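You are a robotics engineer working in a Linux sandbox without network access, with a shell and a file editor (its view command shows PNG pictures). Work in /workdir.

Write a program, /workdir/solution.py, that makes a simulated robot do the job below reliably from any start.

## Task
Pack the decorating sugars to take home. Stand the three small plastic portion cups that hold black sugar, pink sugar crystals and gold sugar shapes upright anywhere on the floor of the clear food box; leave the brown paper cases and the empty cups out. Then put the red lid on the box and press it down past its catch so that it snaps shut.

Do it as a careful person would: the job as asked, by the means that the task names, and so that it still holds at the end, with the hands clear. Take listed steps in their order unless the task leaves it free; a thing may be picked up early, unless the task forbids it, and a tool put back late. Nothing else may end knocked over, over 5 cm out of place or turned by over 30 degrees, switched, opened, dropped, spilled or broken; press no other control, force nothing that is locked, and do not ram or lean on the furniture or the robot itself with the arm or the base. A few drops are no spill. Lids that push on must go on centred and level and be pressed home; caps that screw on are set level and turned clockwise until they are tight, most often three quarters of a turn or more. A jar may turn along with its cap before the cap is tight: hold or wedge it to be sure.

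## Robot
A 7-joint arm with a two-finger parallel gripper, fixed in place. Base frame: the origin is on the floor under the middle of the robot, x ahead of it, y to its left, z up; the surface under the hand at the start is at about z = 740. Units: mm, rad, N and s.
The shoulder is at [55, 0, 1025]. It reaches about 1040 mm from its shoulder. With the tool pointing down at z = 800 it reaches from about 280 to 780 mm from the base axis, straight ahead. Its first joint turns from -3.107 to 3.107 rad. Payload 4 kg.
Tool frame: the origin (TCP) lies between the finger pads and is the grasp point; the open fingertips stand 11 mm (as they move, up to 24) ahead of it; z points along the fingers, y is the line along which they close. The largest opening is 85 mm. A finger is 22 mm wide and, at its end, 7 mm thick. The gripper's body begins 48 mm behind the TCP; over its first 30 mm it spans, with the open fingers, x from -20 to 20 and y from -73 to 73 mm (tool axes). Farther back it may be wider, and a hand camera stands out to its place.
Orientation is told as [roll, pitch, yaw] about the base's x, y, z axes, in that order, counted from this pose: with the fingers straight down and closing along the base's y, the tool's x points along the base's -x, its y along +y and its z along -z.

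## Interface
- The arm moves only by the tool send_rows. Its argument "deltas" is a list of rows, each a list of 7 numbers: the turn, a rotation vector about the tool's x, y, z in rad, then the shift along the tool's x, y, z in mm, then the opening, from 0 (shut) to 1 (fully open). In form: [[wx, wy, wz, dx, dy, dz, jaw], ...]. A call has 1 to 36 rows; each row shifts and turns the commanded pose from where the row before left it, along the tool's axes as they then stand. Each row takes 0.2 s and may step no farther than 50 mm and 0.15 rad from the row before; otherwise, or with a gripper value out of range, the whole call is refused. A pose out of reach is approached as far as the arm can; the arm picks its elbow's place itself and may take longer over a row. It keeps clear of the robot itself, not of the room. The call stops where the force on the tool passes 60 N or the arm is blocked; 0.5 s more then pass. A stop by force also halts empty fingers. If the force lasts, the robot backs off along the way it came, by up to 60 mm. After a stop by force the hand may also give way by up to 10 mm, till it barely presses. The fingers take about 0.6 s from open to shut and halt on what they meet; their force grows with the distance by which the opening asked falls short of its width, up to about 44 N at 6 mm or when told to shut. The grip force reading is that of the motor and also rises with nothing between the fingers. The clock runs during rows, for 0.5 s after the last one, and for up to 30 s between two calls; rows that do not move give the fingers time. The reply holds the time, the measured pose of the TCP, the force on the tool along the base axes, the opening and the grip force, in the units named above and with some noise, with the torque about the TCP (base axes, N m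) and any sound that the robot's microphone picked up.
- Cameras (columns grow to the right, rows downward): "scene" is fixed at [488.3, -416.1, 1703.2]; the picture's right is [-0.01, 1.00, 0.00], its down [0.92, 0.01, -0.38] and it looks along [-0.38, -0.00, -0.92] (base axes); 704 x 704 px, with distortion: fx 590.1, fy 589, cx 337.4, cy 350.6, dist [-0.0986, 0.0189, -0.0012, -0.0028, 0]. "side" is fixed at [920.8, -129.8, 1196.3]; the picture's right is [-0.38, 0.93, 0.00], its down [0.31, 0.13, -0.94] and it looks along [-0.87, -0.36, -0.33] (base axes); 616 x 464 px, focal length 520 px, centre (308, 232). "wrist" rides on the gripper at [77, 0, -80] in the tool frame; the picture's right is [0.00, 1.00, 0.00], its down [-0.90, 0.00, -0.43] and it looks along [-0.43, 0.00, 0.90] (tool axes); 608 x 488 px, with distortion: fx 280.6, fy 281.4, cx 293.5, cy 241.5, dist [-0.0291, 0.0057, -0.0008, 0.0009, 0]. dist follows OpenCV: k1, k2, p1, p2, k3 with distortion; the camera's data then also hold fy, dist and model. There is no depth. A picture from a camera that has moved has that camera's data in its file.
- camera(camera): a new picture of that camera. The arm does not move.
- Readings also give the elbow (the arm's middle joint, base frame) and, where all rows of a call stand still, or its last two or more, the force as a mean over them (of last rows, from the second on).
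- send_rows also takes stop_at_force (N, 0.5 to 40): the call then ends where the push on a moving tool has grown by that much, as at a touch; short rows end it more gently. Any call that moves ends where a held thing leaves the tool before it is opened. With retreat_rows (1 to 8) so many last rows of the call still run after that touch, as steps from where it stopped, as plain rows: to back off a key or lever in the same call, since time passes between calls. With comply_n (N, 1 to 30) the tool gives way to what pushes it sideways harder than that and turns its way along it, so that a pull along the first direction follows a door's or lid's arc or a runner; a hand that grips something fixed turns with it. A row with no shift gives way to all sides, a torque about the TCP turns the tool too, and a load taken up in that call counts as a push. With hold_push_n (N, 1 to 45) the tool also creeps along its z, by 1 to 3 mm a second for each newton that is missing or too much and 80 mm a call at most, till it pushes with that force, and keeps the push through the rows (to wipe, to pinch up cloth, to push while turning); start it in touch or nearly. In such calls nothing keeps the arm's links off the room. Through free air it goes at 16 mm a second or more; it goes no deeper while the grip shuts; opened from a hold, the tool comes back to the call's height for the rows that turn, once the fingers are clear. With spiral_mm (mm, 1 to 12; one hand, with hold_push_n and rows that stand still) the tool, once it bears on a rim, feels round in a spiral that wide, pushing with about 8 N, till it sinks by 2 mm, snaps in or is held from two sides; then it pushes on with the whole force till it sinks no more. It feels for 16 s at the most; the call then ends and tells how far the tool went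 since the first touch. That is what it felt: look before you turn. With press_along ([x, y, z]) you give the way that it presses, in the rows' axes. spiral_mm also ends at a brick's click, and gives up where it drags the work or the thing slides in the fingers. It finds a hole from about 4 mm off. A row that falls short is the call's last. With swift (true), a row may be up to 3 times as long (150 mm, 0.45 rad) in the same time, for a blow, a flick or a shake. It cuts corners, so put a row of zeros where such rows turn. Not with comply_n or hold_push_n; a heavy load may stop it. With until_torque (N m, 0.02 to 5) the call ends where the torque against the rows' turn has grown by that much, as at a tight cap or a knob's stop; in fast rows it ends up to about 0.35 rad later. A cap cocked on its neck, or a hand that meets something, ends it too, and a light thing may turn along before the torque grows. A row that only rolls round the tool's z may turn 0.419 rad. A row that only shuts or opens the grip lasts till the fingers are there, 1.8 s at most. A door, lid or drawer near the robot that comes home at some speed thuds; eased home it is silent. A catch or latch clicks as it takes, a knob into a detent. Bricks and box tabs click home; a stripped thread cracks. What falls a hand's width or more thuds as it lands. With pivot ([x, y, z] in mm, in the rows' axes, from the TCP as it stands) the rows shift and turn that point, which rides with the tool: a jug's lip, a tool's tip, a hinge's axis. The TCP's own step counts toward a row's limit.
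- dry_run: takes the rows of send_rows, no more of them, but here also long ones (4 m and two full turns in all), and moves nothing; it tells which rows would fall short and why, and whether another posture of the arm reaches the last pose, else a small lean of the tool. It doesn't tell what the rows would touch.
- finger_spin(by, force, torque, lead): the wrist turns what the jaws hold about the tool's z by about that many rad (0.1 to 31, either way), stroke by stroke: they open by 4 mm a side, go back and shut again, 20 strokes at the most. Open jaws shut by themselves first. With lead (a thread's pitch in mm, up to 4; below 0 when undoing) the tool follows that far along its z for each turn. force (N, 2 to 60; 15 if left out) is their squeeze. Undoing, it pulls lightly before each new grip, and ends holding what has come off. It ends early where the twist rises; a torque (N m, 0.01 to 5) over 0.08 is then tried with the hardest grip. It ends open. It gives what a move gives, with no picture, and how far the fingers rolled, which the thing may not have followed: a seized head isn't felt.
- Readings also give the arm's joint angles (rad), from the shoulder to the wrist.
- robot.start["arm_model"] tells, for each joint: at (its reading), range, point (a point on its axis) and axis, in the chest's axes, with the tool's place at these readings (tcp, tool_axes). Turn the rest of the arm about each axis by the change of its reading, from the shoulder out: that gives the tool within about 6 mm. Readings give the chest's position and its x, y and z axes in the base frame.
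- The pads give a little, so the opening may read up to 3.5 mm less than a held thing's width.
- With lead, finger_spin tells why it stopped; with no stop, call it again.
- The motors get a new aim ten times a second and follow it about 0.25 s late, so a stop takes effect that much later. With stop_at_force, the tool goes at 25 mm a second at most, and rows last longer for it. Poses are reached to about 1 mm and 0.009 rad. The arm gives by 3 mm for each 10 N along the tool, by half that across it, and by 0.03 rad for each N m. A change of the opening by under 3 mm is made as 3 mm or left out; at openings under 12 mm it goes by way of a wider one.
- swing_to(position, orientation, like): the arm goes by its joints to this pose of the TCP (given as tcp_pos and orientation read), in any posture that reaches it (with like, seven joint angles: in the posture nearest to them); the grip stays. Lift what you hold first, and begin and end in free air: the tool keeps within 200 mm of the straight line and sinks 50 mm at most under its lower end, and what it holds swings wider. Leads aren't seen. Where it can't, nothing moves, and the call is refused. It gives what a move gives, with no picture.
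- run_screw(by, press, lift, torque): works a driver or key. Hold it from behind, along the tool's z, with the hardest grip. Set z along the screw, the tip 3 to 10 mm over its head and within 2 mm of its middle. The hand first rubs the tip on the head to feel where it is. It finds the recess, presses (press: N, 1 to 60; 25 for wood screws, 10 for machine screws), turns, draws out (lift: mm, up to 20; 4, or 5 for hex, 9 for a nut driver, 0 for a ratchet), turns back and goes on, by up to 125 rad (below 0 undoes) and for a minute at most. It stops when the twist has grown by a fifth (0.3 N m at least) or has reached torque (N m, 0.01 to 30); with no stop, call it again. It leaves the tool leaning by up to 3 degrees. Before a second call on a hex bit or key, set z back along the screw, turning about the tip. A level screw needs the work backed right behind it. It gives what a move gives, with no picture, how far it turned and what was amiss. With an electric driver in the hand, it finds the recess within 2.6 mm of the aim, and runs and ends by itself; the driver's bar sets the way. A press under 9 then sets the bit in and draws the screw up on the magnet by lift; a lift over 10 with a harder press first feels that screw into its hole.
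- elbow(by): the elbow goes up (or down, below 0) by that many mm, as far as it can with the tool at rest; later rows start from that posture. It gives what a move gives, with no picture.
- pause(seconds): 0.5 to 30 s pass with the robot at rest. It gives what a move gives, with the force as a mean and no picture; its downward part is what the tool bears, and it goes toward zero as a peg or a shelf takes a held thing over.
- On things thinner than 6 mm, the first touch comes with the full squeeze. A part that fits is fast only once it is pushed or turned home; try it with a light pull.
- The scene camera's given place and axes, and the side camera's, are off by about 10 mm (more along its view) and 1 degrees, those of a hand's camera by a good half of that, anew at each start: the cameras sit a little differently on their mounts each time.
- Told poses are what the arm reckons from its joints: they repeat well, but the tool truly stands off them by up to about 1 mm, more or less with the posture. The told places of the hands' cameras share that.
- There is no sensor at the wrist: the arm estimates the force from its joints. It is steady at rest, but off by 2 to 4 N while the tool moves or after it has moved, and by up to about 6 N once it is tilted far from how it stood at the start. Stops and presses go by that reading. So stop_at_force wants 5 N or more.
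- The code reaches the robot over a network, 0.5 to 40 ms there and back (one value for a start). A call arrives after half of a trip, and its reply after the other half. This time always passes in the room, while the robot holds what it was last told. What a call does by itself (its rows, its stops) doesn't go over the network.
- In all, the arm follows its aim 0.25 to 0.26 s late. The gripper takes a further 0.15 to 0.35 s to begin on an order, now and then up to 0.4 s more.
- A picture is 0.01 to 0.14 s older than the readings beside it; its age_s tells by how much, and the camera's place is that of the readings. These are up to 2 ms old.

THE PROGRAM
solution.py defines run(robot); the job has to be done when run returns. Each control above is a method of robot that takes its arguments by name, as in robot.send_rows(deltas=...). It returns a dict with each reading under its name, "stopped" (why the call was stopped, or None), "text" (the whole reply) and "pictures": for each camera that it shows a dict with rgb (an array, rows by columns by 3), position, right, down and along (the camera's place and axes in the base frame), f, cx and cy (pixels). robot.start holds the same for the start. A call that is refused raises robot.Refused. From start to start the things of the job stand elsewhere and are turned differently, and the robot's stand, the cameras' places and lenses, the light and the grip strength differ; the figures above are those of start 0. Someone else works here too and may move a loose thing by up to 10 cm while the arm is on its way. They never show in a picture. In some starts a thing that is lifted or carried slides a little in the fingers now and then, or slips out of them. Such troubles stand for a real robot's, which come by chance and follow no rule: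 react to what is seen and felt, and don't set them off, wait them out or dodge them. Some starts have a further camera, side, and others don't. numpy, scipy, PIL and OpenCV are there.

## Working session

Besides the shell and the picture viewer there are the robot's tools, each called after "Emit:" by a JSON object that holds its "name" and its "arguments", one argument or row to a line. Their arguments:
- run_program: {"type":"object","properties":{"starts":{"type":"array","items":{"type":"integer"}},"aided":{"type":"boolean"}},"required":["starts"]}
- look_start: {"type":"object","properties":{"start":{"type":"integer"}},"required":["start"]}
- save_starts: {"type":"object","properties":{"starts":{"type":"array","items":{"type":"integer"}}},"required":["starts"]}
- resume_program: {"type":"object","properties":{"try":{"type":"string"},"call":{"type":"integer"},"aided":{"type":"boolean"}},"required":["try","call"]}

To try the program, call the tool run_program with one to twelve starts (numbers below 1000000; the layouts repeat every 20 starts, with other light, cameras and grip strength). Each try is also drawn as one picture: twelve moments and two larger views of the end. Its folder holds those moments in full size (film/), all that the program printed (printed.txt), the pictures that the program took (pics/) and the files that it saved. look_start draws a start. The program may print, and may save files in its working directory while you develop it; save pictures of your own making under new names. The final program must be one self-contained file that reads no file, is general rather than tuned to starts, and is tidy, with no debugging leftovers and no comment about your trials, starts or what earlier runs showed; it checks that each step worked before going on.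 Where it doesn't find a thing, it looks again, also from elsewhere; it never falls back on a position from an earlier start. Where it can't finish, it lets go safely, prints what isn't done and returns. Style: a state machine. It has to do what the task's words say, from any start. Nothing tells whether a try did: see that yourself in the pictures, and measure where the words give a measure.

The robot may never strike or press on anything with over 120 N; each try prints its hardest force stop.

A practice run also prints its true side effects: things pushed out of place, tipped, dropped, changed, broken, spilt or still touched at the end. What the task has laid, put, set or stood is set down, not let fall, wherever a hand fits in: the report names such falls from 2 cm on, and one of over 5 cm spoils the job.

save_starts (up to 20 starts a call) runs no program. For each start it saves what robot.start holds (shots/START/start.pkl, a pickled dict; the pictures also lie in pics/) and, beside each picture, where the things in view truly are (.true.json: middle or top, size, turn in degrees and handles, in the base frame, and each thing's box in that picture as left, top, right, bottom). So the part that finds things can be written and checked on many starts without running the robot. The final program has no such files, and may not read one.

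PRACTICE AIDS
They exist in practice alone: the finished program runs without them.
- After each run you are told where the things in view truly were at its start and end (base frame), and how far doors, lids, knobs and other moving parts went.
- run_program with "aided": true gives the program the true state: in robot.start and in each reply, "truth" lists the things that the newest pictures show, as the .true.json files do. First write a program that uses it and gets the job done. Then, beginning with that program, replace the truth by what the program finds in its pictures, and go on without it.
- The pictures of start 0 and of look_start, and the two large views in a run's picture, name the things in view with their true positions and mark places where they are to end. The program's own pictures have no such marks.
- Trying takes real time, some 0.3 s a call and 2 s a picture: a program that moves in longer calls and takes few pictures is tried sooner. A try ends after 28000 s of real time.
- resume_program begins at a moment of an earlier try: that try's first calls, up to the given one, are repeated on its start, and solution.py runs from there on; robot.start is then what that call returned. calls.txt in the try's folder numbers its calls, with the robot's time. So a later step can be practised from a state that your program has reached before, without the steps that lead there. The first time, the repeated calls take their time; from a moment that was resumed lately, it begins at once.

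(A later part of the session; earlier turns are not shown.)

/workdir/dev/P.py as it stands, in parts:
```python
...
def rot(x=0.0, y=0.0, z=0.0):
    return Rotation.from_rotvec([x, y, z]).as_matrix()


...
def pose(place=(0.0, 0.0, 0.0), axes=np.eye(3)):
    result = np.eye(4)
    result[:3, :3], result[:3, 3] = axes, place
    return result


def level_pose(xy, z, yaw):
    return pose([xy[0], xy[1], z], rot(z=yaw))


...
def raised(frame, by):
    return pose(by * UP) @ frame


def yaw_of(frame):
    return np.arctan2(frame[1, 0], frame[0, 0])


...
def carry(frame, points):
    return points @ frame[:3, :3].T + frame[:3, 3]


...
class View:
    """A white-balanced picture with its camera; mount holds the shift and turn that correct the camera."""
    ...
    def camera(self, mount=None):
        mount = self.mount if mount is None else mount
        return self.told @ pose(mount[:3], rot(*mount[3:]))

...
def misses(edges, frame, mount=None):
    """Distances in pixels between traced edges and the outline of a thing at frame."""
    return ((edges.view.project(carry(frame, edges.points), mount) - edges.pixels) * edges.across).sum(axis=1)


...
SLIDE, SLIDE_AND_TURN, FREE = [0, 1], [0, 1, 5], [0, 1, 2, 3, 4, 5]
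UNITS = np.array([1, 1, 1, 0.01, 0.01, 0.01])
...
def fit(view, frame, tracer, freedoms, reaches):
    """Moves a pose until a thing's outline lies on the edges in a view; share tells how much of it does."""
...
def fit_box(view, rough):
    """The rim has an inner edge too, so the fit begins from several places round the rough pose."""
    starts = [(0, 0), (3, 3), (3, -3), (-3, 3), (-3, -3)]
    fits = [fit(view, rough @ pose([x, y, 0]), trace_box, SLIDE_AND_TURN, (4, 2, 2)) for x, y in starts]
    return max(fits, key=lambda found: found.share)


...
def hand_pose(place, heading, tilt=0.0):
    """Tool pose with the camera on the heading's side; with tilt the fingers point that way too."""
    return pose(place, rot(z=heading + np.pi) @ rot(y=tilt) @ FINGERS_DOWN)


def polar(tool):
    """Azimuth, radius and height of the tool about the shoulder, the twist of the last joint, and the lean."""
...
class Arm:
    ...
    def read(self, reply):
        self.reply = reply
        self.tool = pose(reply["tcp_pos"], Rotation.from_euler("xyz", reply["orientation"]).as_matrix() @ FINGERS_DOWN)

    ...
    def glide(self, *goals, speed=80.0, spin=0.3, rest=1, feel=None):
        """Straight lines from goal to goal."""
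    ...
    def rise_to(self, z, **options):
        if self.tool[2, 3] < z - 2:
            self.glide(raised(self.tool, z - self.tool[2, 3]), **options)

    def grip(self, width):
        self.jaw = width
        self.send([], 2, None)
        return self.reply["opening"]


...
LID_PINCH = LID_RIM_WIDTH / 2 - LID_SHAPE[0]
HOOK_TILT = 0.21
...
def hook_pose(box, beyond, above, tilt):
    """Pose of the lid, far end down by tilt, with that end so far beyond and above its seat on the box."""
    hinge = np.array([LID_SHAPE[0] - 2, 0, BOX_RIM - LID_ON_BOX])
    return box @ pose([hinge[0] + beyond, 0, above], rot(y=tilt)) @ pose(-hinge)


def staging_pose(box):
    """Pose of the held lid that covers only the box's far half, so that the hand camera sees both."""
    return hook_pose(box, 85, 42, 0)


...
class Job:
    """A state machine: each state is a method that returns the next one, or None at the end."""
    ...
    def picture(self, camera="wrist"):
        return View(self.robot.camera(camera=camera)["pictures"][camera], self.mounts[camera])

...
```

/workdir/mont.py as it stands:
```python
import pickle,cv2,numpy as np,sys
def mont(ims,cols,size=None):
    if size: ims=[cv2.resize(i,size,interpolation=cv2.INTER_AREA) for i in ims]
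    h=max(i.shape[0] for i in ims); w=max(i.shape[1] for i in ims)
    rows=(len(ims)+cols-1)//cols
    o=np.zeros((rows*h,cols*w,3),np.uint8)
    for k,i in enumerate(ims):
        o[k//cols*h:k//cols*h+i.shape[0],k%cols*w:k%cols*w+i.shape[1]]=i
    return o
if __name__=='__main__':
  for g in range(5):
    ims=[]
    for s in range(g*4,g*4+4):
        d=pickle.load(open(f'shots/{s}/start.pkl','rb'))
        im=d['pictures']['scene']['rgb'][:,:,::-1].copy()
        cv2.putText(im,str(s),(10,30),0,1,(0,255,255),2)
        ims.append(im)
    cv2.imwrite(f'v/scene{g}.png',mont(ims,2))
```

Emit:
{"name": "run_program", "arguments": {
  "starts": [1,0]
}}

```text
start 1: the program ran to its end; ended at 164 s after 119 calls; force stops 0; side effects: none; picture: runs/017_start1/film.png
truly, at the start (base frame, mm): portion cup of black sugar middle [647.0, -67.0, 755.0], turned 90.0 degrees; box top [327.0, -37.0, 744.0], turned -49.0 degrees; portion cup of pink sugar crystals middle [675.0, -27.0, 755.0], turned 90.0 degrees; portion cup of gold sugar shapes middle [674.0, 182.0, 755.0], turned -172.0 degrees; take-home box middle [327.0, -37.0, 774.0], turned -49.0 degrees; table sponge middle [487.0, -315.0, 756.0]; frog pattern card middle [605.0, -200.0, 740.0], its own corners [[675.0, -308.0, 740.0], [676.0, -92.0, 740.0], [536.0, -92.0, 740.0], [535.0, -308.0, 740.0]], 100% lying open
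truly, at the end (base frame, mm): portion cup of black sugar middle [315.0, -60.0, 759.0], turned 108.0 degrees; portion cup of pink sugar crystals middle [343.0, -20.0, 759.0], turned 69.0 degrees; portion cup of gold sugar shapes middle [362.0, -73.0, 759.0], turned 123.0 degrees; take-home box middle [331.0, -43.0, 774.0], turned -49.0 degrees; lid middle [331.0, -43.0, 806.0], turned 132.0 degrees; baking case of rainbow sprinkles middle [574.0, -47.0, 755.0], turned 90.0 degrees; table sponge middle [487.0, -315.0, 756.0]; frog pattern card middle [605.0, -200.0, 740.0], its own corners [[675.0, -308.0, 740.0], [676.0, -92.0, 740.0], [536.0, -92.0, 740.0], [535.0, -308.0, 740.0]], 100% lying open; baking case of sugar pearls middle [612.0, 33.0, 755.0], turned 90.0 degrees; wiping cloth middle [542.0, 188.0, 741.0], its own corners [[626.0, 98.0, 742.0], [631.0, 267.0, 742.0], [463.0, 274.0, 741.0], [458.0, 105.0, 741.0]], 100% lying open
   0.0 s  calibrate
          mount [4.54 0.33 0.72 0.35 0.36 0.42] [330.4 190.2 767. ] 90.0 1.0
  18.9 s  find_box
          box [327.6 -36.5 808. ] 131.4 0.98
          packed {}
  27.5 s  find_cups
          grasp pink 9.7 [-4.0000e-02  6.1586e+02  7.7300e+02  8.7000e-01  0.0000e+00  0.0000e+00]
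          release [-10.  24. -31.] [-5.0000e-02  2.7932e+02  7.7700e+02  5.1000e-01  0.0000e+00  0.0000e+00]
  34.6 s  pick_cup
          again [0.3 0.4 0. ]
          grip 40.8 1.8
  45.1 s  carry_cup
          hover [0.8 0.5 0. ] 0.69 40.8 1.8
  48.7 s  stand_cup
  56.8 s  find_box
          box [327.8 -36.6 808. ] 131.3 0.98
          packed {'pink': [-9.7, 23.3]}
  58.9 s  find_cups
          grasp black 9.9 [-1.1000e-01  5.9181e+02  7.7300e+02  2.6000e-01  0.0000e+00  0.0000e+00]
          release [  2. -24. -31.] [-2.1000e-01  2.5682e+02  7.7700e+02  6.7000e-01 -0.0000e+00  0.0000e+00]
  62.1 s  pick_cup
          again [-0.   0.2  0. ]
          grip 40.8 1.5
  71.8 s  carry_cup
          hover [0.  0.2 0. ] 0.79 40.8 1.2
  75.3 s  stand_cup
  83.6 s  find_box
          box [328.  -36.6 808. ] 131.3 0.98
          packed {'black': [2.7, -24.1], 'pink': [-9.7, 23.2]}
  85.7 s  find_cups
          grasp gold 10.0 [2.9000e-01 6.4088e+02 7.7300e+02 0.0000e+00 0.0000e+00 0.0000e+00]
          release [ 42.   2. -31.] [-2.2000e-01  3.0468e+02  7.7700e+02 -6.3000e-01 -0.0000e+00  0.0000e+00]
  93.4 s  pick_cup
          again [0.4 0.2 0. ]
          grip 40.8 1.4
 102.7 s  carry_cup
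          hover [-0.1 -0.6  0. ] 0.54 41.2 2.1
 107.1 s  stand_cup
 115.2 s  find_box
          box [327.7 -36.9 808. ] 131.4 0.98
          packed {'black': [2.7, -24.1], 'pink': [-9.8, 23.2], 'gold': [42.5, 2.7]}
 117.7 s  pinch_lid
          again [ 0.5 -0.2  0. ] 0.89
          touch [-0.5  0.   0.1]
 128.9 s  carry_lid
 134.9 s  seat_lid
          held [0.1 0.4 1.3] [-0.82 -0.06  0.17] 0.46
          box [ 0.1 -0.8  0. ] -0.04 0.52
          seat True [333.8 -42.5 817. ] 0.3
 146.3 s  press_lid
          lid [332.3 -41.6 816. ] 0.2 1.0
          touch 0.3
          pressed True 26.9 -1.5
          lid [332.2 -42.3 815. ] 0.2 1.0

start 0: the program ran to its end; ended at 150 s after 107 calls; force stops 0; side effects: box/cap is still touched; picture: runs/017_start0/film.png
truly, at the start (base frame, mm): portion cup of black sugar middle [148.0, -702.0, 755.0], turned -158.0 degrees; box top [1.0, -515.0, 744.0], turned 123.0 degrees; portion cup of pink sugar crystals middle [387.0, -709.0, 755.0], turned 45.0 degrees; portion cup of gold sugar shapes middle [425.0, -684.0, 755.0], turned 45.0 degrees; take-home box middle [1.0, -515.0, 774.0], turned 123.0 degrees; table sponge middle [51.0, -779.0, 756.0]
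truly, at the end (base frame, mm): portion cup of black sugar middle [15.0, -489.0, 759.0], turned 137.0 degrees; box top [-2.0, -511.0, 744.0], turned 124.0 degrees; portion cup of pink sugar crystals middle [-29.0, -518.0, 759.0], turned 13.0 degrees; portion cup of gold sugar shapes middle [18.0, -542.0, 759.0], turned 50.0 degrees; take-home box middle [-2.0, -511.0, 774.0], turned 124.0 degrees; lid middle [-2.0, -511.0, 815.0], turned -56.0 degrees; table sponge middle [51.0, -779.0, 756.0]; baking case of rainbow sprinkles middle [301.0, -651.0, 755.0], turned 45.0 degrees; frog pattern card middle [216.0, -782.0, 740.0], its own corners [[188.0, -907.0, 740.0], [341.0, -755.0, 740.0], [243.0, -656.0, 740.0], [90.0, -808.0, 740.0]], 100% lying open
   0.0 s  calibrate
          mount [ 3.03  2.23  3.38 -0.57 -0.04  2.44] [ 296.6 -312.1  767. ] 44.9 0.98
  17.4 s  find_box
          box [ 2.000e-01 -5.167e+02  8.080e+02] 122.9 0.91
          packed {}
  26.6 s  find_cups
          grasp black 9.6 [-1.4500e+00  7.0882e+02  7.7300e+02  0.0000e+00  0.0000e+00  5.0000e-02]
          release [-10.  26. -31.] [-1.6600e+00  4.9603e+02  7.7700e+02 -9.1000e-01  0.0000e+00  5.0000e-02]
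  33.4 s  pick_cup
          again [-0.1 -0.4  0. ]
          grip 40.3 1.1
  43.3 s  carry_cup
          hover [-0.7  0.4  0. ] 0.61 40.3 0.6
  46.7 s  stand_cup
  54.6 s  find_box
          box [ 1.000e-01 -5.164e+02  8.080e+02] 123.0 0.95
          packed {'black': [-8.1, 26.6]}
  57.1 s  find_cups
          grasp pink 5.8 [-1.1400e+00  7.8188e+02  7.7300e+02 -8.7000e-01 -0.0000e+00  4.5000e-01]
          release [-10. -26. -31.] [-1.7400e+00  5.2934e+02  7.7700e+02 -8.3000e-01  0.0000e+00  4.5000e-01]
  65.0 s  pick_cup
          again [-0.3  0.9  0. ]
          grip 40.8 1.6
  76.6 s  carry_cup
          hover [ 0.2 -0.1  0. ] 0.66 40.8 1.7
  81.4 s  stand_cup
  89.4 s  find_box
          box [ 2.000e-01 -5.167e+02  8.080e+02] 122.9 0.95
          packed {'black': [-8.2, 26.7], 'pink': [-9.0, -26.1]}
  91.9 s  find_cups
          grasp gold 8.0 [-1.0800e+00  7.7639e+02  7.7300e+02 -0.0000e+00 -0.0000e+00  2.5000e-01]
          release [ 38.   0. -31.] [-1.6400e+00  5.5002e+02  7.7700e+02  6.5000e-01  0.0000e+00  2.5000e-01]
  95.8 s  pick_cup
          again [-0.   0.4  0. ]
          grip 40.8 1.2
 105.9 s  carry_cup
          hover [0.1 0.1 0. ] 0.71 40.8 0.9
 110.5 s  stand_cup
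 118.8 s  find_box
          box [ 2.000e-01 -5.166e+02  8.080e+02] 123.0 0.94
          packed {'black': [-8.2, 26.7], 'pink': [-9.0, -26.0], 'gold': [37.3, -0.6]}
 121.0 s  pinch_lid
          again [ 0.3 -0.6  0. ] 0.9
          touch [ 0.2  0.2 -0.2]
 132.9 s  carry_lid
 141.9 s  seat_lid
          held [ 0.6 -0.8 -1.4] [ 1.28 -0.17 -0.13] 0.43
          box [ 0.3 -0.5  0. ] 0.21 0.46
          seat True [  -2.8 -511.7  822.8] 0.9
Not done: not seated
```

```bash
cd /workdir && ls runs/017_start0/pics | grep png | tr '\n' ' '; cat runs/017_start0/pics/000_wrist.json | head -c 700; echo; tail -22 runs/017_start0/calls.txt | tr '\n' ';'
```

```text
000_scene.png 000_side.png 000_wrist.png 002_scene.png 004_wrist.png 007_wrist.png 009_wrist.png 012_wrist.png 014_wrist.png 015_scene.png 019_wrist.png 021_wrist.png 022_scene.png 025_wrist.png 028_wrist.png 030_wrist.png 038_wrist.png 041_wrist.png 051_wrist.png 052_scene.png 056_wrist.png 058_wrist.png 061_wrist.png 070_wrist.png 073_wrist.png 083_wrist.png 085_wrist.png 088_wrist.png 097_wrist.png 100_wrist.png 109_wrist.png 112_wrist.png 114_wrist.png 124_wrist.png {"position": [-135.5, -456.3, 1123.0], "right": [-0.0013, 1.0, -0.003], "down": [0.9029, 0.0024, 0.4301], "along": [0.4301, -0.002, -0.9028], "f": 280.6, "cx": 293.5, "cy": 241.5, "fy": 281.4, "dist": [-0.0291, 0.0057, -0.0008, 0.0009, 0], "model": "radial", "age_s": 0.025}
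86 114.7 s send_rows;87 116.0 s send_rows;88 117.3 s send_rows;89 118.8 s send_rows;90 121.0 s send_rows;91 121.0 s camera;92 124.2 s send_rows;93 124.2 s camera;94 126.0 s send_rows;95 126.0 s camera;96 127.8 s send_rows;97 128.7 s send_rows;98 130.8 s send_rows;99 131.6 s send_rows;100 132.9 s send_rows;101 135.6 s send_rows;102 141.9 s send_rows;103 141.9 s camera;104 143.7 s send_rows;105 145.6 s send_rows;106 146.7 s send_rows;107 149.9 s send_rows;
```

```bash
cd /workdir && cat > dev/dbg.py <<'EOF'
import sys,json,glob,re,cv2,numpy as np
sys.path[:0]=['/workdir/dev','/workdir']
import P
from mont import mont
np.set_printoptions(precision=2,suppress=True,linewidth=160)
def pic(path):
    d=json.load(open(path[:-4]+'.json')); d['rgb']=cv2.imread(path)[:,:,::-1].copy(); return d
def pics(run,cam='wrist'): return sorted(glob.glob(f'/workdir/runs/{run}/pics/*_{cam}.png'))
def mount(run):
    t=open(f'/workdir/runs/{run}/printed.txt').read(); m=re.findall(r'mount \[(.*?)\]',t)[-1]
    return np.array([float(x) for x in m.split()])*P.UNITS
def view(run,k,cam='wrist'): 
    f=pics(run,cam)[k]; v=P.View(pic(f),mount(run) if cam=='wrist' else np.zeros(6)); v.img=cv2.imread(f); return v
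def tool(v):
    # told camera pose -> told tool pose
    a=np.array([[0,1,0],[-0.903,0,-0.43],[-0.43,0,0.903]]).T
    return v.told@np.linalg.inv(P.pose([77,0,-80],P.Rotation.from_matrix(a).as_matrix()))
def draw(v,fits,k=2):
    im=cv2.resize(v.img,None,fx=k,fy=k,interpolation=cv2.INTER_CUBIC)
    for f in fits:
        m=P.misses(f.edges,f.frame)
        for p,e in zip(f.edges.pixels,m): cv2.circle(im,tuple(np.round((p+.5)*k-.5).astype(int)),2,(0,255,0) if abs(e)<.9 else (255,0,255),-1)
    return im
EOF
cat > a.py <<'EOF'
import sys; sys.path.insert(0,'dev')
from dbg import *
ims=[]
for run,box in (('017_start0',P.level_pose([.2,-516.6],808,np.radians(123))),('017_start1',P.level_pose([327.7,-36.9],808,np.radians(131.4)))):
    v=view(run,-1 if run[-1]=='0' else -3); T=tool(v)
    best=max((P.fit(v,T@np.linalg.inv(P.hand_pose([P.LID_PINCH,0,20],h)),P.trace_lid,P.FREE,(12,6,2)) for h in (1.5708,-1.5708)),key=lambda f:f.share)
    print(np.degrees(P.Rotation.from_matrix(best.frame[:3,:3]).as_euler('xyz')),np.linalg.inv(T)@best.frame[:,3],np.degrees(P.polar(T)[4:]))
    ims.append(draw(v,[best,P.fit_box(v,box)],1.2))
cv2.imwrite('v/a.png',mont(ims,2))
EOF
python3 a.py
```

```text
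[  0.98  -0.05 -57.2 ] [  0.16 -78.74  21.34   1.  ] [-0.13  0.45]
[ -0.66  -0.05 131.37] [ -0.09 -79.13  18.78   1.  ] [-0.08  0.1 ]
```

View /workdir/v/a.png

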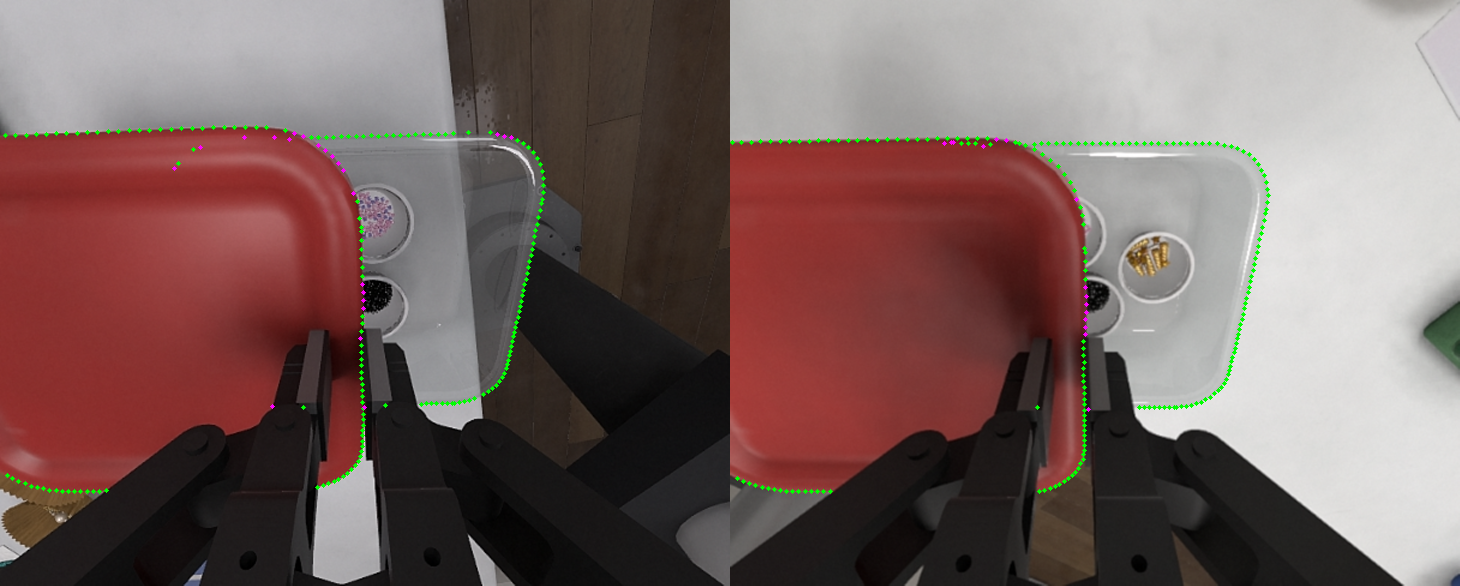

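```bash
cd /workdir && cat > dev/e14.py <<'EOF'
np.set_printoptions(precision=1,suppress=True)
def tr(r):
    return [(t['centre'],t['yaw'],t['tilt']) for n in ('lid','take-home box') for t in r['truth'] if t['name']==n]
def run(robot):
    a=Arm(robot); a.jaw=0
    print(tr(robot.camera(camera='side')), a.tool[:3,3], np.degrees(polar(a.tool)[4:]))
    T=a.tool.copy()
    for r in (0.7,1.4,2.1):
        for an in np.arange(0,6.2,np.pi/2):
            a.glide(T@pose([r*np.cos(an),r*np.sin(an),0.5]))
            print(r,round(an,1),(np.linalg.inv(T)@a.tool)[:3,3],a.reply['force'],tr(a.reply))
    a.glide(T); t=a.glide(raised(T,-10),speed=10,feel=6); print(t,a.tool[:3,3],tr(robot.camera(camera='side')))
    a.grip(24); a.rise_to(880); print(tr(robot.camera(camera='side')))
EOF
cat dev/P.py dev/e14.py > solution.py
```

```text
(no output)
```

Emit:
{"name": "resume_program", "arguments": {
  "try": "017_start0",
  "call": 107,
  "aided": true
}}

```text
start 0: the program ran to its end; ended at 167 s after 19 calls; force stops 0; side effects: none; picture: runs/018_start0/film.png
truly, at the start (base frame, mm): portion cup of black sugar middle [148.0, -702.0, 755.0], turned -158.0 degrees; box top [1.0, -515.0, 744.0], turned 123.0 degrees; portion cup of pink sugar crystals middle [387.0, -709.0, 755.0], turned 45.0 degrees; portion cup of gold sugar shapes middle [425.0, -684.0, 755.0], turned 45.0 degrees; take-home box middle [1.0, -515.0, 774.0], turned 123.0 degrees; table sponge middle [51.0, -779.0, 756.0]
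truly, at the end (base frame, mm): portion cup of black sugar middle [18.0, -492.0, 759.0], turned 137.0 degrees; portion cup of gold sugar shapes middle [21.0, -545.0, 759.0], turned 50.0 degrees; take-home box middle [0.0, -514.0, 774.0], turned 123.0 degrees; lid middle [0.0, -514.0, 808.0], turned -57.0 degrees; table sponge middle [51.0, -779.0, 756.0]; baking case of rainbow sprinkles middle [301.0, -651.0, 755.0], turned 45.0 degrees; frog pattern card middle [216.0, -782.0, 740.0], its own corners [[188.0, -907.0, 740.0], [341.0, -755.0, 740.0], [243.0, -656.0, 740.0], [90.0, -808.0, 740.0]], 100% lying open
[([-2.0, -511.0, 815.0], -56.0, 2), ([-2.0, -511.0, 774.0], 124.0, 0)] [ -45.6 -445.7  846.1] [0.8 1.7]
0.7 0.0 [0.5 1.  0.8] [-0.1, 0.6, -0.8] [([-3.0, -510.0, 815.0], -56.0, 1), ([-3.0, -511.0, 774.0], 124.0, 0)]
0.7 1.6 [0.5 1.1 0.1] [-0.5, 0.7, -2.1] [([-3.0, -510.0, 815.0], -56.0, 2), ([-3.0, -510.0, 774.0], 124.0, 0)]
0.7 3.1 [-1.2 -1.4  1.3] [-0.3, 1.0, -2.0] [([0.0, -511.0, 813.0], -56.0, 2), ([-1.0, -511.0, 774.0], 124.0, 0)]
0.7 4.7 [-0.1 -0.4  0.2] [0.4, 0.7, -2.2] [([-2.0, -511.0, 814.0], -56.0, 2), ([-2.0, -511.0, 774.0], 124.0, 0)]
1.4 0.0 [1.1 0.4 0.4] [2.0, 0.6, -1.2] [([-3.0, -511.0, 815.0], -56.0, 2), ([-3.0, -511.0, 774.0], 124.0, 0)]
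1.4 1.6 [ 0.8  1.3 -0.2] [0.2, 0.9, -1.6] [([-3.0, -510.0, 815.0], -56.0, 2), ([-3.0, -510.0, 774.0], 124.0, 0)]
1.4 3.1 [-1.6 -0.1  1.2] [-0.3, 0.2, -1.6] [([0.0, -510.0, 814.0], -56.0, 2), ([-1.0, -510.0, 774.0], 124.0, 0)]
1.4 4.7 [ 0.  -1.5  0.6] [-0.5, 0.4, -1.9] [([-1.0, -512.0, 814.0], -56.0, 2), ([-2.0, -511.0, 774.0], 124.0, 0)]
2.1 0.0 [2.2 0.  0.2] [1.0, 0.8, -1.9] [([-4.0, -512.0, 815.0], -56.0, 2), ([-4.0, -511.0, 774.0], 124.0, 0)]
2.1 1.6 [-0.   2.   0.1] [0.6, 1.4, -1.9] [([-3.0, -509.0, 815.0], -56.0, 2), ([-4.0, -509.0, 774.0], 124.0, 0)]
2.1 3.1 [-2.5  0.4  1. ] [-0.3, 0.3, -2.6] [([0.0, -509.0, 813.0], -56.0, 2), ([0.0, -509.0, 774.0], 124.0, 0)]
2.1 4.7 [ 0.1 -1.6  0.5] [1.0, 1.6, -2.4] [([-1.0, -512.0, 814.0], -56.0, 2), ([-1.0, -512.0, 774.0], 124.0, 0)]
True [ -45.5 -445.5  836.7] [([-1.0, -511.0, 808.0], -56.0, 0), ([-2.0, -511.0, 774.0], 124.0, 0)]
[([0.0, -514.0, 808.0], -57.0, 0), ([0.0, -514.0, 774.0], 123.0, 0)]
```

```bash
cd /workdir && cat > dev/e15.py <<'EOF'
np.set_printoptions(precision=1,suppress=True)
def tr(r):
    return [(*t['centre'],t['yaw'],t['tilt']) for n in ('lid','take-home box') for t in r['truth'] if t['name']==n]
def run(robot):
    J=Job(type('R',(),dict(start=dict(robot.start,pictures={'wrist':0}),camera=robot.camera,send_rows=robot.send_rows))); a=J.arm; a.jaw=0
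    s0=a.tool[1,3]<-300
    J.mounts['wrist']=np.array([3.03,2.23,3.38,-0.57,-0.04,2.44] if s0 else [4.54,0.33,0.72,0.35,0.36,0.42])*UNITS
    box=level_pose([.2,-516.6],808,np.radians(-57)) if s0 else level_pose([327.7,-36.9],808,np.radians(131.4))
    v=J.picture()
    f=max((fit(v,a.tool@np.linalg.inv(hand_pose([LID_PINCH,0,20],h)),trace_lid,SLIDE_AND_TURN,(12,6,2)) for h in (1.5708,-1.5708)),key=lambda f:f.share)
    H=np.linalg.inv(f.frame)@a.tool
    rng=np.random.default_rng(1)
    for k in range(10):
        box=fit_box(J.picture(),box).frame
        e=rng.normal(size=3)*[.8,.8,.005]; B=box@pose([e[0],e[1],0],rot(z=e[2]))
        tool=lambda beyond,above,tilt,side=0:pose(B[:3,1]*side)@hook_pose(B,beyond,above,tilt)@H
        a.glide(tool(20, 28, HOOK_TILT))
        a.glide(tool(20, 3, HOOK_TILT), tool(6, 3, HOOK_TILT), speed=35)
        a.glide(tool(1, 3, HOOK_TILT), speed=20)
        lev = [tool(-5 + 6 * part, 3, part * HOOK_TILT) for part in np.linspace(1, 0, 14)[1:]]
        a.glide(*lev, tool(-5, -3, 0), speed=20, feel=6)
        o=[]
        for n in range(6):
            near=carry(a.tool@np.linalg.inv(H),np.array([-83.,0,0]))[2]-816; o.append(round(float(near),1))
            if near<2.5: break
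            T=raised(a.tool,1); sg=(-1)**n
            a.glide(*[pose(B[:3,:3]@[x,y,0])@T for x,y in ((0,2*sg),(0,-2*sg),(0,0),(2,0),(-1,0))],speed=10)
            lid=a.tool@np.linalg.inv(H); down=level_pose(lid[:2,3],813,yaw_of(lid))
            a.glide(down@H,speed=12,feel=6)
        print(k,e*[1,1,57],o,tr(a.reply))
        box=level_pose((a.tool@np.linalg.inv(H))[:2,3],808,yaw_of(box))
        if o[-1]<2.5: a.glide(pose(B[:3,0]*5)@raised(a.tool,2),speed=15); box=pose(B[:3,0]*4)@box
        a.glide(raised(a.tool,40),speed=30); a.glide(staging_pose(box)@H)
EOF
cat dev/P.py dev/e15.py > solution.py; grep -n camera runs/017_start1/calls.txt | tail -4
```

```text
92:92 122.7 s camera
99:99 135.0 s camera
107:107 148.0 s camera
119:119 163.6 s camera
```

Emit:
{"name": "resume_program", "arguments": {
  "try": "017_start0",
  "call": 102,
  "aided": true
}}

```text
start 0: the program ran to its end; ended at 280 s after 81 calls; force stops 0; side effects: box/cap is still touched; picture: runs/019_start0/film.png
truly, at the start (base frame, mm): portion cup of black sugar middle [148.0, -702.0, 755.0], turned -158.0 degrees; box top [1.0, -515.0, 744.0], turned 123.0 degrees; portion cup of pink sugar crystals middle [387.0, -709.0, 755.0], turned 45.0 degrees; portion cup of gold sugar shapes middle [425.0, -684.0, 755.0], turned 45.0 degrees; take-home box middle [1.0, -515.0, 774.0], turned 123.0 degrees; table sponge middle [51.0, -779.0, 756.0]
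truly, at the end (base frame, mm): portion cup of black sugar middle [21.0, -495.0, 759.0], turned 140.0 degrees; box top [1.0, -517.0, 744.0], turned 126.0 degrees; portion cup of pink sugar crystals middle [-24.0, -528.0, 759.0], turned 16.0 degrees; portion cup of gold sugar shapes middle [29.0, -550.0, 759.0], turned 53.0 degrees; take-home box middle [1.0, -517.0, 774.0], turned 126.0 degrees; lid middle [50.0, -585.0, 849.0], turned -54.0 degrees; table sponge middle [51.0, -779.0, 756.0]; baking case of rainbow sprinkles middle [301.0, -651.0, 755.0], turned 45.0 degrees; frog pattern card middle [216.0, -782.0, 740.0], its own corners [[188.0, -907.0, 740.0], [341.0, -755.0, 740.0], [243.0, -656.0, 740.0], [90.0, -808.0, 740.0]], 100% lying open; baking case of sugar pearls middle [385.0, -622.0, 755.0], turned 45.0 degrees
0 [0.3 0.7 0.1] [0.6] [(-2.0, -511.0, 808.0, -57.0, 0), (-2.0, -511.0, 774.0, 123.0, 0)]
1 [-1.   0.7  0.1] [0.4] [(-2.0, -511.0, 808.0, -57.0, 0), (-2.0, -512.0, 774.0, 123.0, 0)]
2 [-0.4  0.5  0.1] [0.1] [(-1.0, -512.0, 808.0, -56.0, 1), (-1.0, -511.0, 774.0, 124.0, 0)]
3 [0.2 0.  0.2] [-0.2] [(-1.0, -513.0, 808.0, -56.0, 1), (-1.0, -513.0, 774.0, 124.0, 0)]
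4 [-0.6 -0.1 -0.1] [0.2] [(-1.0, -513.0, 808.0, -55.0, 1), (-1.0, -513.0, 774.0, 125.0, 0)]
5 [ 0.5  0.  -0.1] [0.6] [(1.0, -513.0, 808.0, -55.0, 0), (1.0, -513.0, 774.0, 125.0, 0)]
6 [-0.6 -0.2  0. ] [0.5] [(0.0, -514.0, 809.0, -55.0, 1), (0.0, -514.0, 774.0, 125.0, 0)]
7 [-0.2  1.   0.3] [0.6] [(0.0, -514.0, 809.0, -55.0, 1), (1.0, -514.0, 774.0, 125.0, 0)]
8 [-2.2 -1.5 -0. ] [0.5] [(-2.0, -513.0, 808.0, -54.0, 1), (-2.0, -513.0, 774.0, 126.0, 0)]
9 [-0.3  0.2  0.1] [0.7] [(-2.0, -513.0, 808.0, -54.0, 1), (-1.0, -513.0, 774.0, 126.0, 0)]
```

```bash
cd /workdir && sed -i 's/\*\[.8,.8,.005\]/*[2.5,3,.025]/; s/range(10)/range(14)/' dev/e15.py && cat dev/P.py dev/e15.py > solution.py
```

```text
(no output)
```

Emit:
{"name": "resume_program", "arguments": {
  "try": "017_start1",
  "call": 98,
  "aided": true
}}

```text
start 1: the program ran to its end; ended at 405 s after 154 calls; force stops 0; side effects: box/cap is still touched; picture: runs/020_start1/film.png
truly, at the start (base frame, mm): portion cup of black sugar middle [647.0, -67.0, 755.0], turned 90.0 degrees; box top [327.0, -37.0, 744.0], turned -49.0 degrees; portion cup of pink sugar crystals middle [675.0, -27.0, 755.0], turned 90.0 degrees; portion cup of gold sugar shapes middle [674.0, 182.0, 755.0], turned -172.0 degrees; take-home box middle [327.0, -37.0, 774.0], turned -49.0 degrees; table sponge middle [487.0, -315.0, 756.0]; frog pattern card middle [605.0, -200.0, 740.0], its own corners [[675.0, -308.0, 740.0], [676.0, -92.0, 740.0], [536.0, -92.0, 740.0], [535.0, -308.0, 740.0]], 100% lying open
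truly, at the end (base frame, mm): portion cup of black sugar middle [335.0, -79.0, 759.0], turned 110.0 degrees; box top [354.0, -60.0, 744.0], turned -46.0 degrees; portion cup of pink sugar crystals middle [363.0, -34.0, 759.0], turned 72.0 degrees; portion cup of gold sugar shapes middle [391.0, -89.0, 759.0], turned 126.0 degrees; take-home box middle [354.0, -60.0, 774.0], turned -46.0 degrees; lid middle [297.0, 1.0, 851.0], turned 135.0 degrees; baking case of rainbow sprinkles middle [574.0, -47.0, 755.0], turned 90.0 degrees; baking case of sugar pearls middle [612.0, 33.0, 755.0], turned 90.0 degrees; table sponge middle [487.0, -315.0, 756.0]; frog pattern card middle [605.0, -200.0, 740.0], its own corners [[675.0, -308.0, 740.0], [676.0, -92.0, 740.0], [536.0, -92.0, 740.0], [535.0, -308.0, 740.0]], 100% lying open; wiping cloth middle [542.0, 188.0, 741.0], its own corners [[626.0, 98.0, 742.0], [631.0, 267.0, 742.0], [463.0, 274.0, 741.0], [458.0, 105.0, 741.0]], 100% lying open; yellow icing dollop middle [772.0, -6.0, 749.0]
0 [0.9 2.5 0.5] [0.3] [(329.0, -42.0, 808.0, 132.0, 0), (329.0, -42.0, 774.0, -48.0, 0)]
1 [-3.3  2.7  0.6] [0.6] [(330.0, -47.0, 808.0, 132.0, 0), (330.0, -47.0, 774.0, -48.0, 0)]
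2 [-1.3  1.7  0.5] [0.3] [(330.0, -49.0, 808.0, 133.0, 0), (330.0, -49.0, 774.0, -47.0, 0)]
3 [0.7 0.1 0.8] [0.4] [(331.0, -49.0, 808.0, 134.0, 0), (331.0, -49.0, 774.0, -46.0, 0)]
4 [-1.8 -0.5 -0.7] [0.3] [(334.0, -50.0, 808.0, 133.0, 1), (334.0, -50.0, 774.0, -47.0, 0)]
5 [ 1.5  0.1 -0.4] [0.4] [(333.0, -50.0, 808.0, 133.0, 0), (333.0, -49.0, 774.0, -47.0, 0)]
6 [-2.  -0.8  0. ] [0.6] [(335.0, -52.0, 808.0, 133.0, 0), (335.0, -52.0, 774.0, -47.0, 0)]
7 [-0.7  3.9  1.4] [18.3, 9.7, 0.5] [(332.0, -54.0, 808.0, 134.0, 1), (332.0, -54.0, 774.0, -46.0, 0)]
8 [-6.8 -5.7 -0.2] [0.1] [(341.0, -55.0, 809.0, 134.0, 1), (342.0, -55.0, 774.0, -46.0, 0)]
9 [-1.1  0.6  0.3] [0.4] [(342.0, -56.0, 808.0, 134.0, 1), (342.0, -56.0, 774.0, -46.0, 0)]
10 [ 5.3 -3.3 -0.5] [18.9, 19.0, 19.0, 19.0, 18.8, 8.2] [(341.0, -51.0, 816.0, 134.0, 1), (339.0, -53.0, 774.0, -46.0, 0)]
11 [5.1 1.9 0.9] [18.6, 18.9, 19.0, 19.0, 18.9, 19.1] [(338.0, -55.0, 816.0, 135.0, 0), (340.0, -54.0, 774.0, -45.0, 0)]
12 [-1.3 -4.9  0.2] [7.6, 5.8, 0.2] [(350.0, -56.0, 809.0, 135.0, 2), (350.0, -57.0, 774.0, -45.0, 0)]
13 [ 0.3 -3.7 -1. ] [7.1, 7.3, 7.0, 7.1, 7.2, 7.0] [(357.0, -59.0, 816.0, 134.0, 3), (354.0, -60.0, 774.0, -46.0, 0)]
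```

```bash
cd /workdir && cat > a.py <<'EOF'
import sys; sys.path.insert(0,'dev')
from dbg import *
ims=[cv2.imread(f'runs/017_start0/pics/{k:03d}_wrist.png')[60:400,100:500] for k in (30,38,41,61,70,73,88,97,100)]
cv2.imwrite('v/a.png',mont(ims,3))
EOF
python3 a.py
```

```text
(no output)
```

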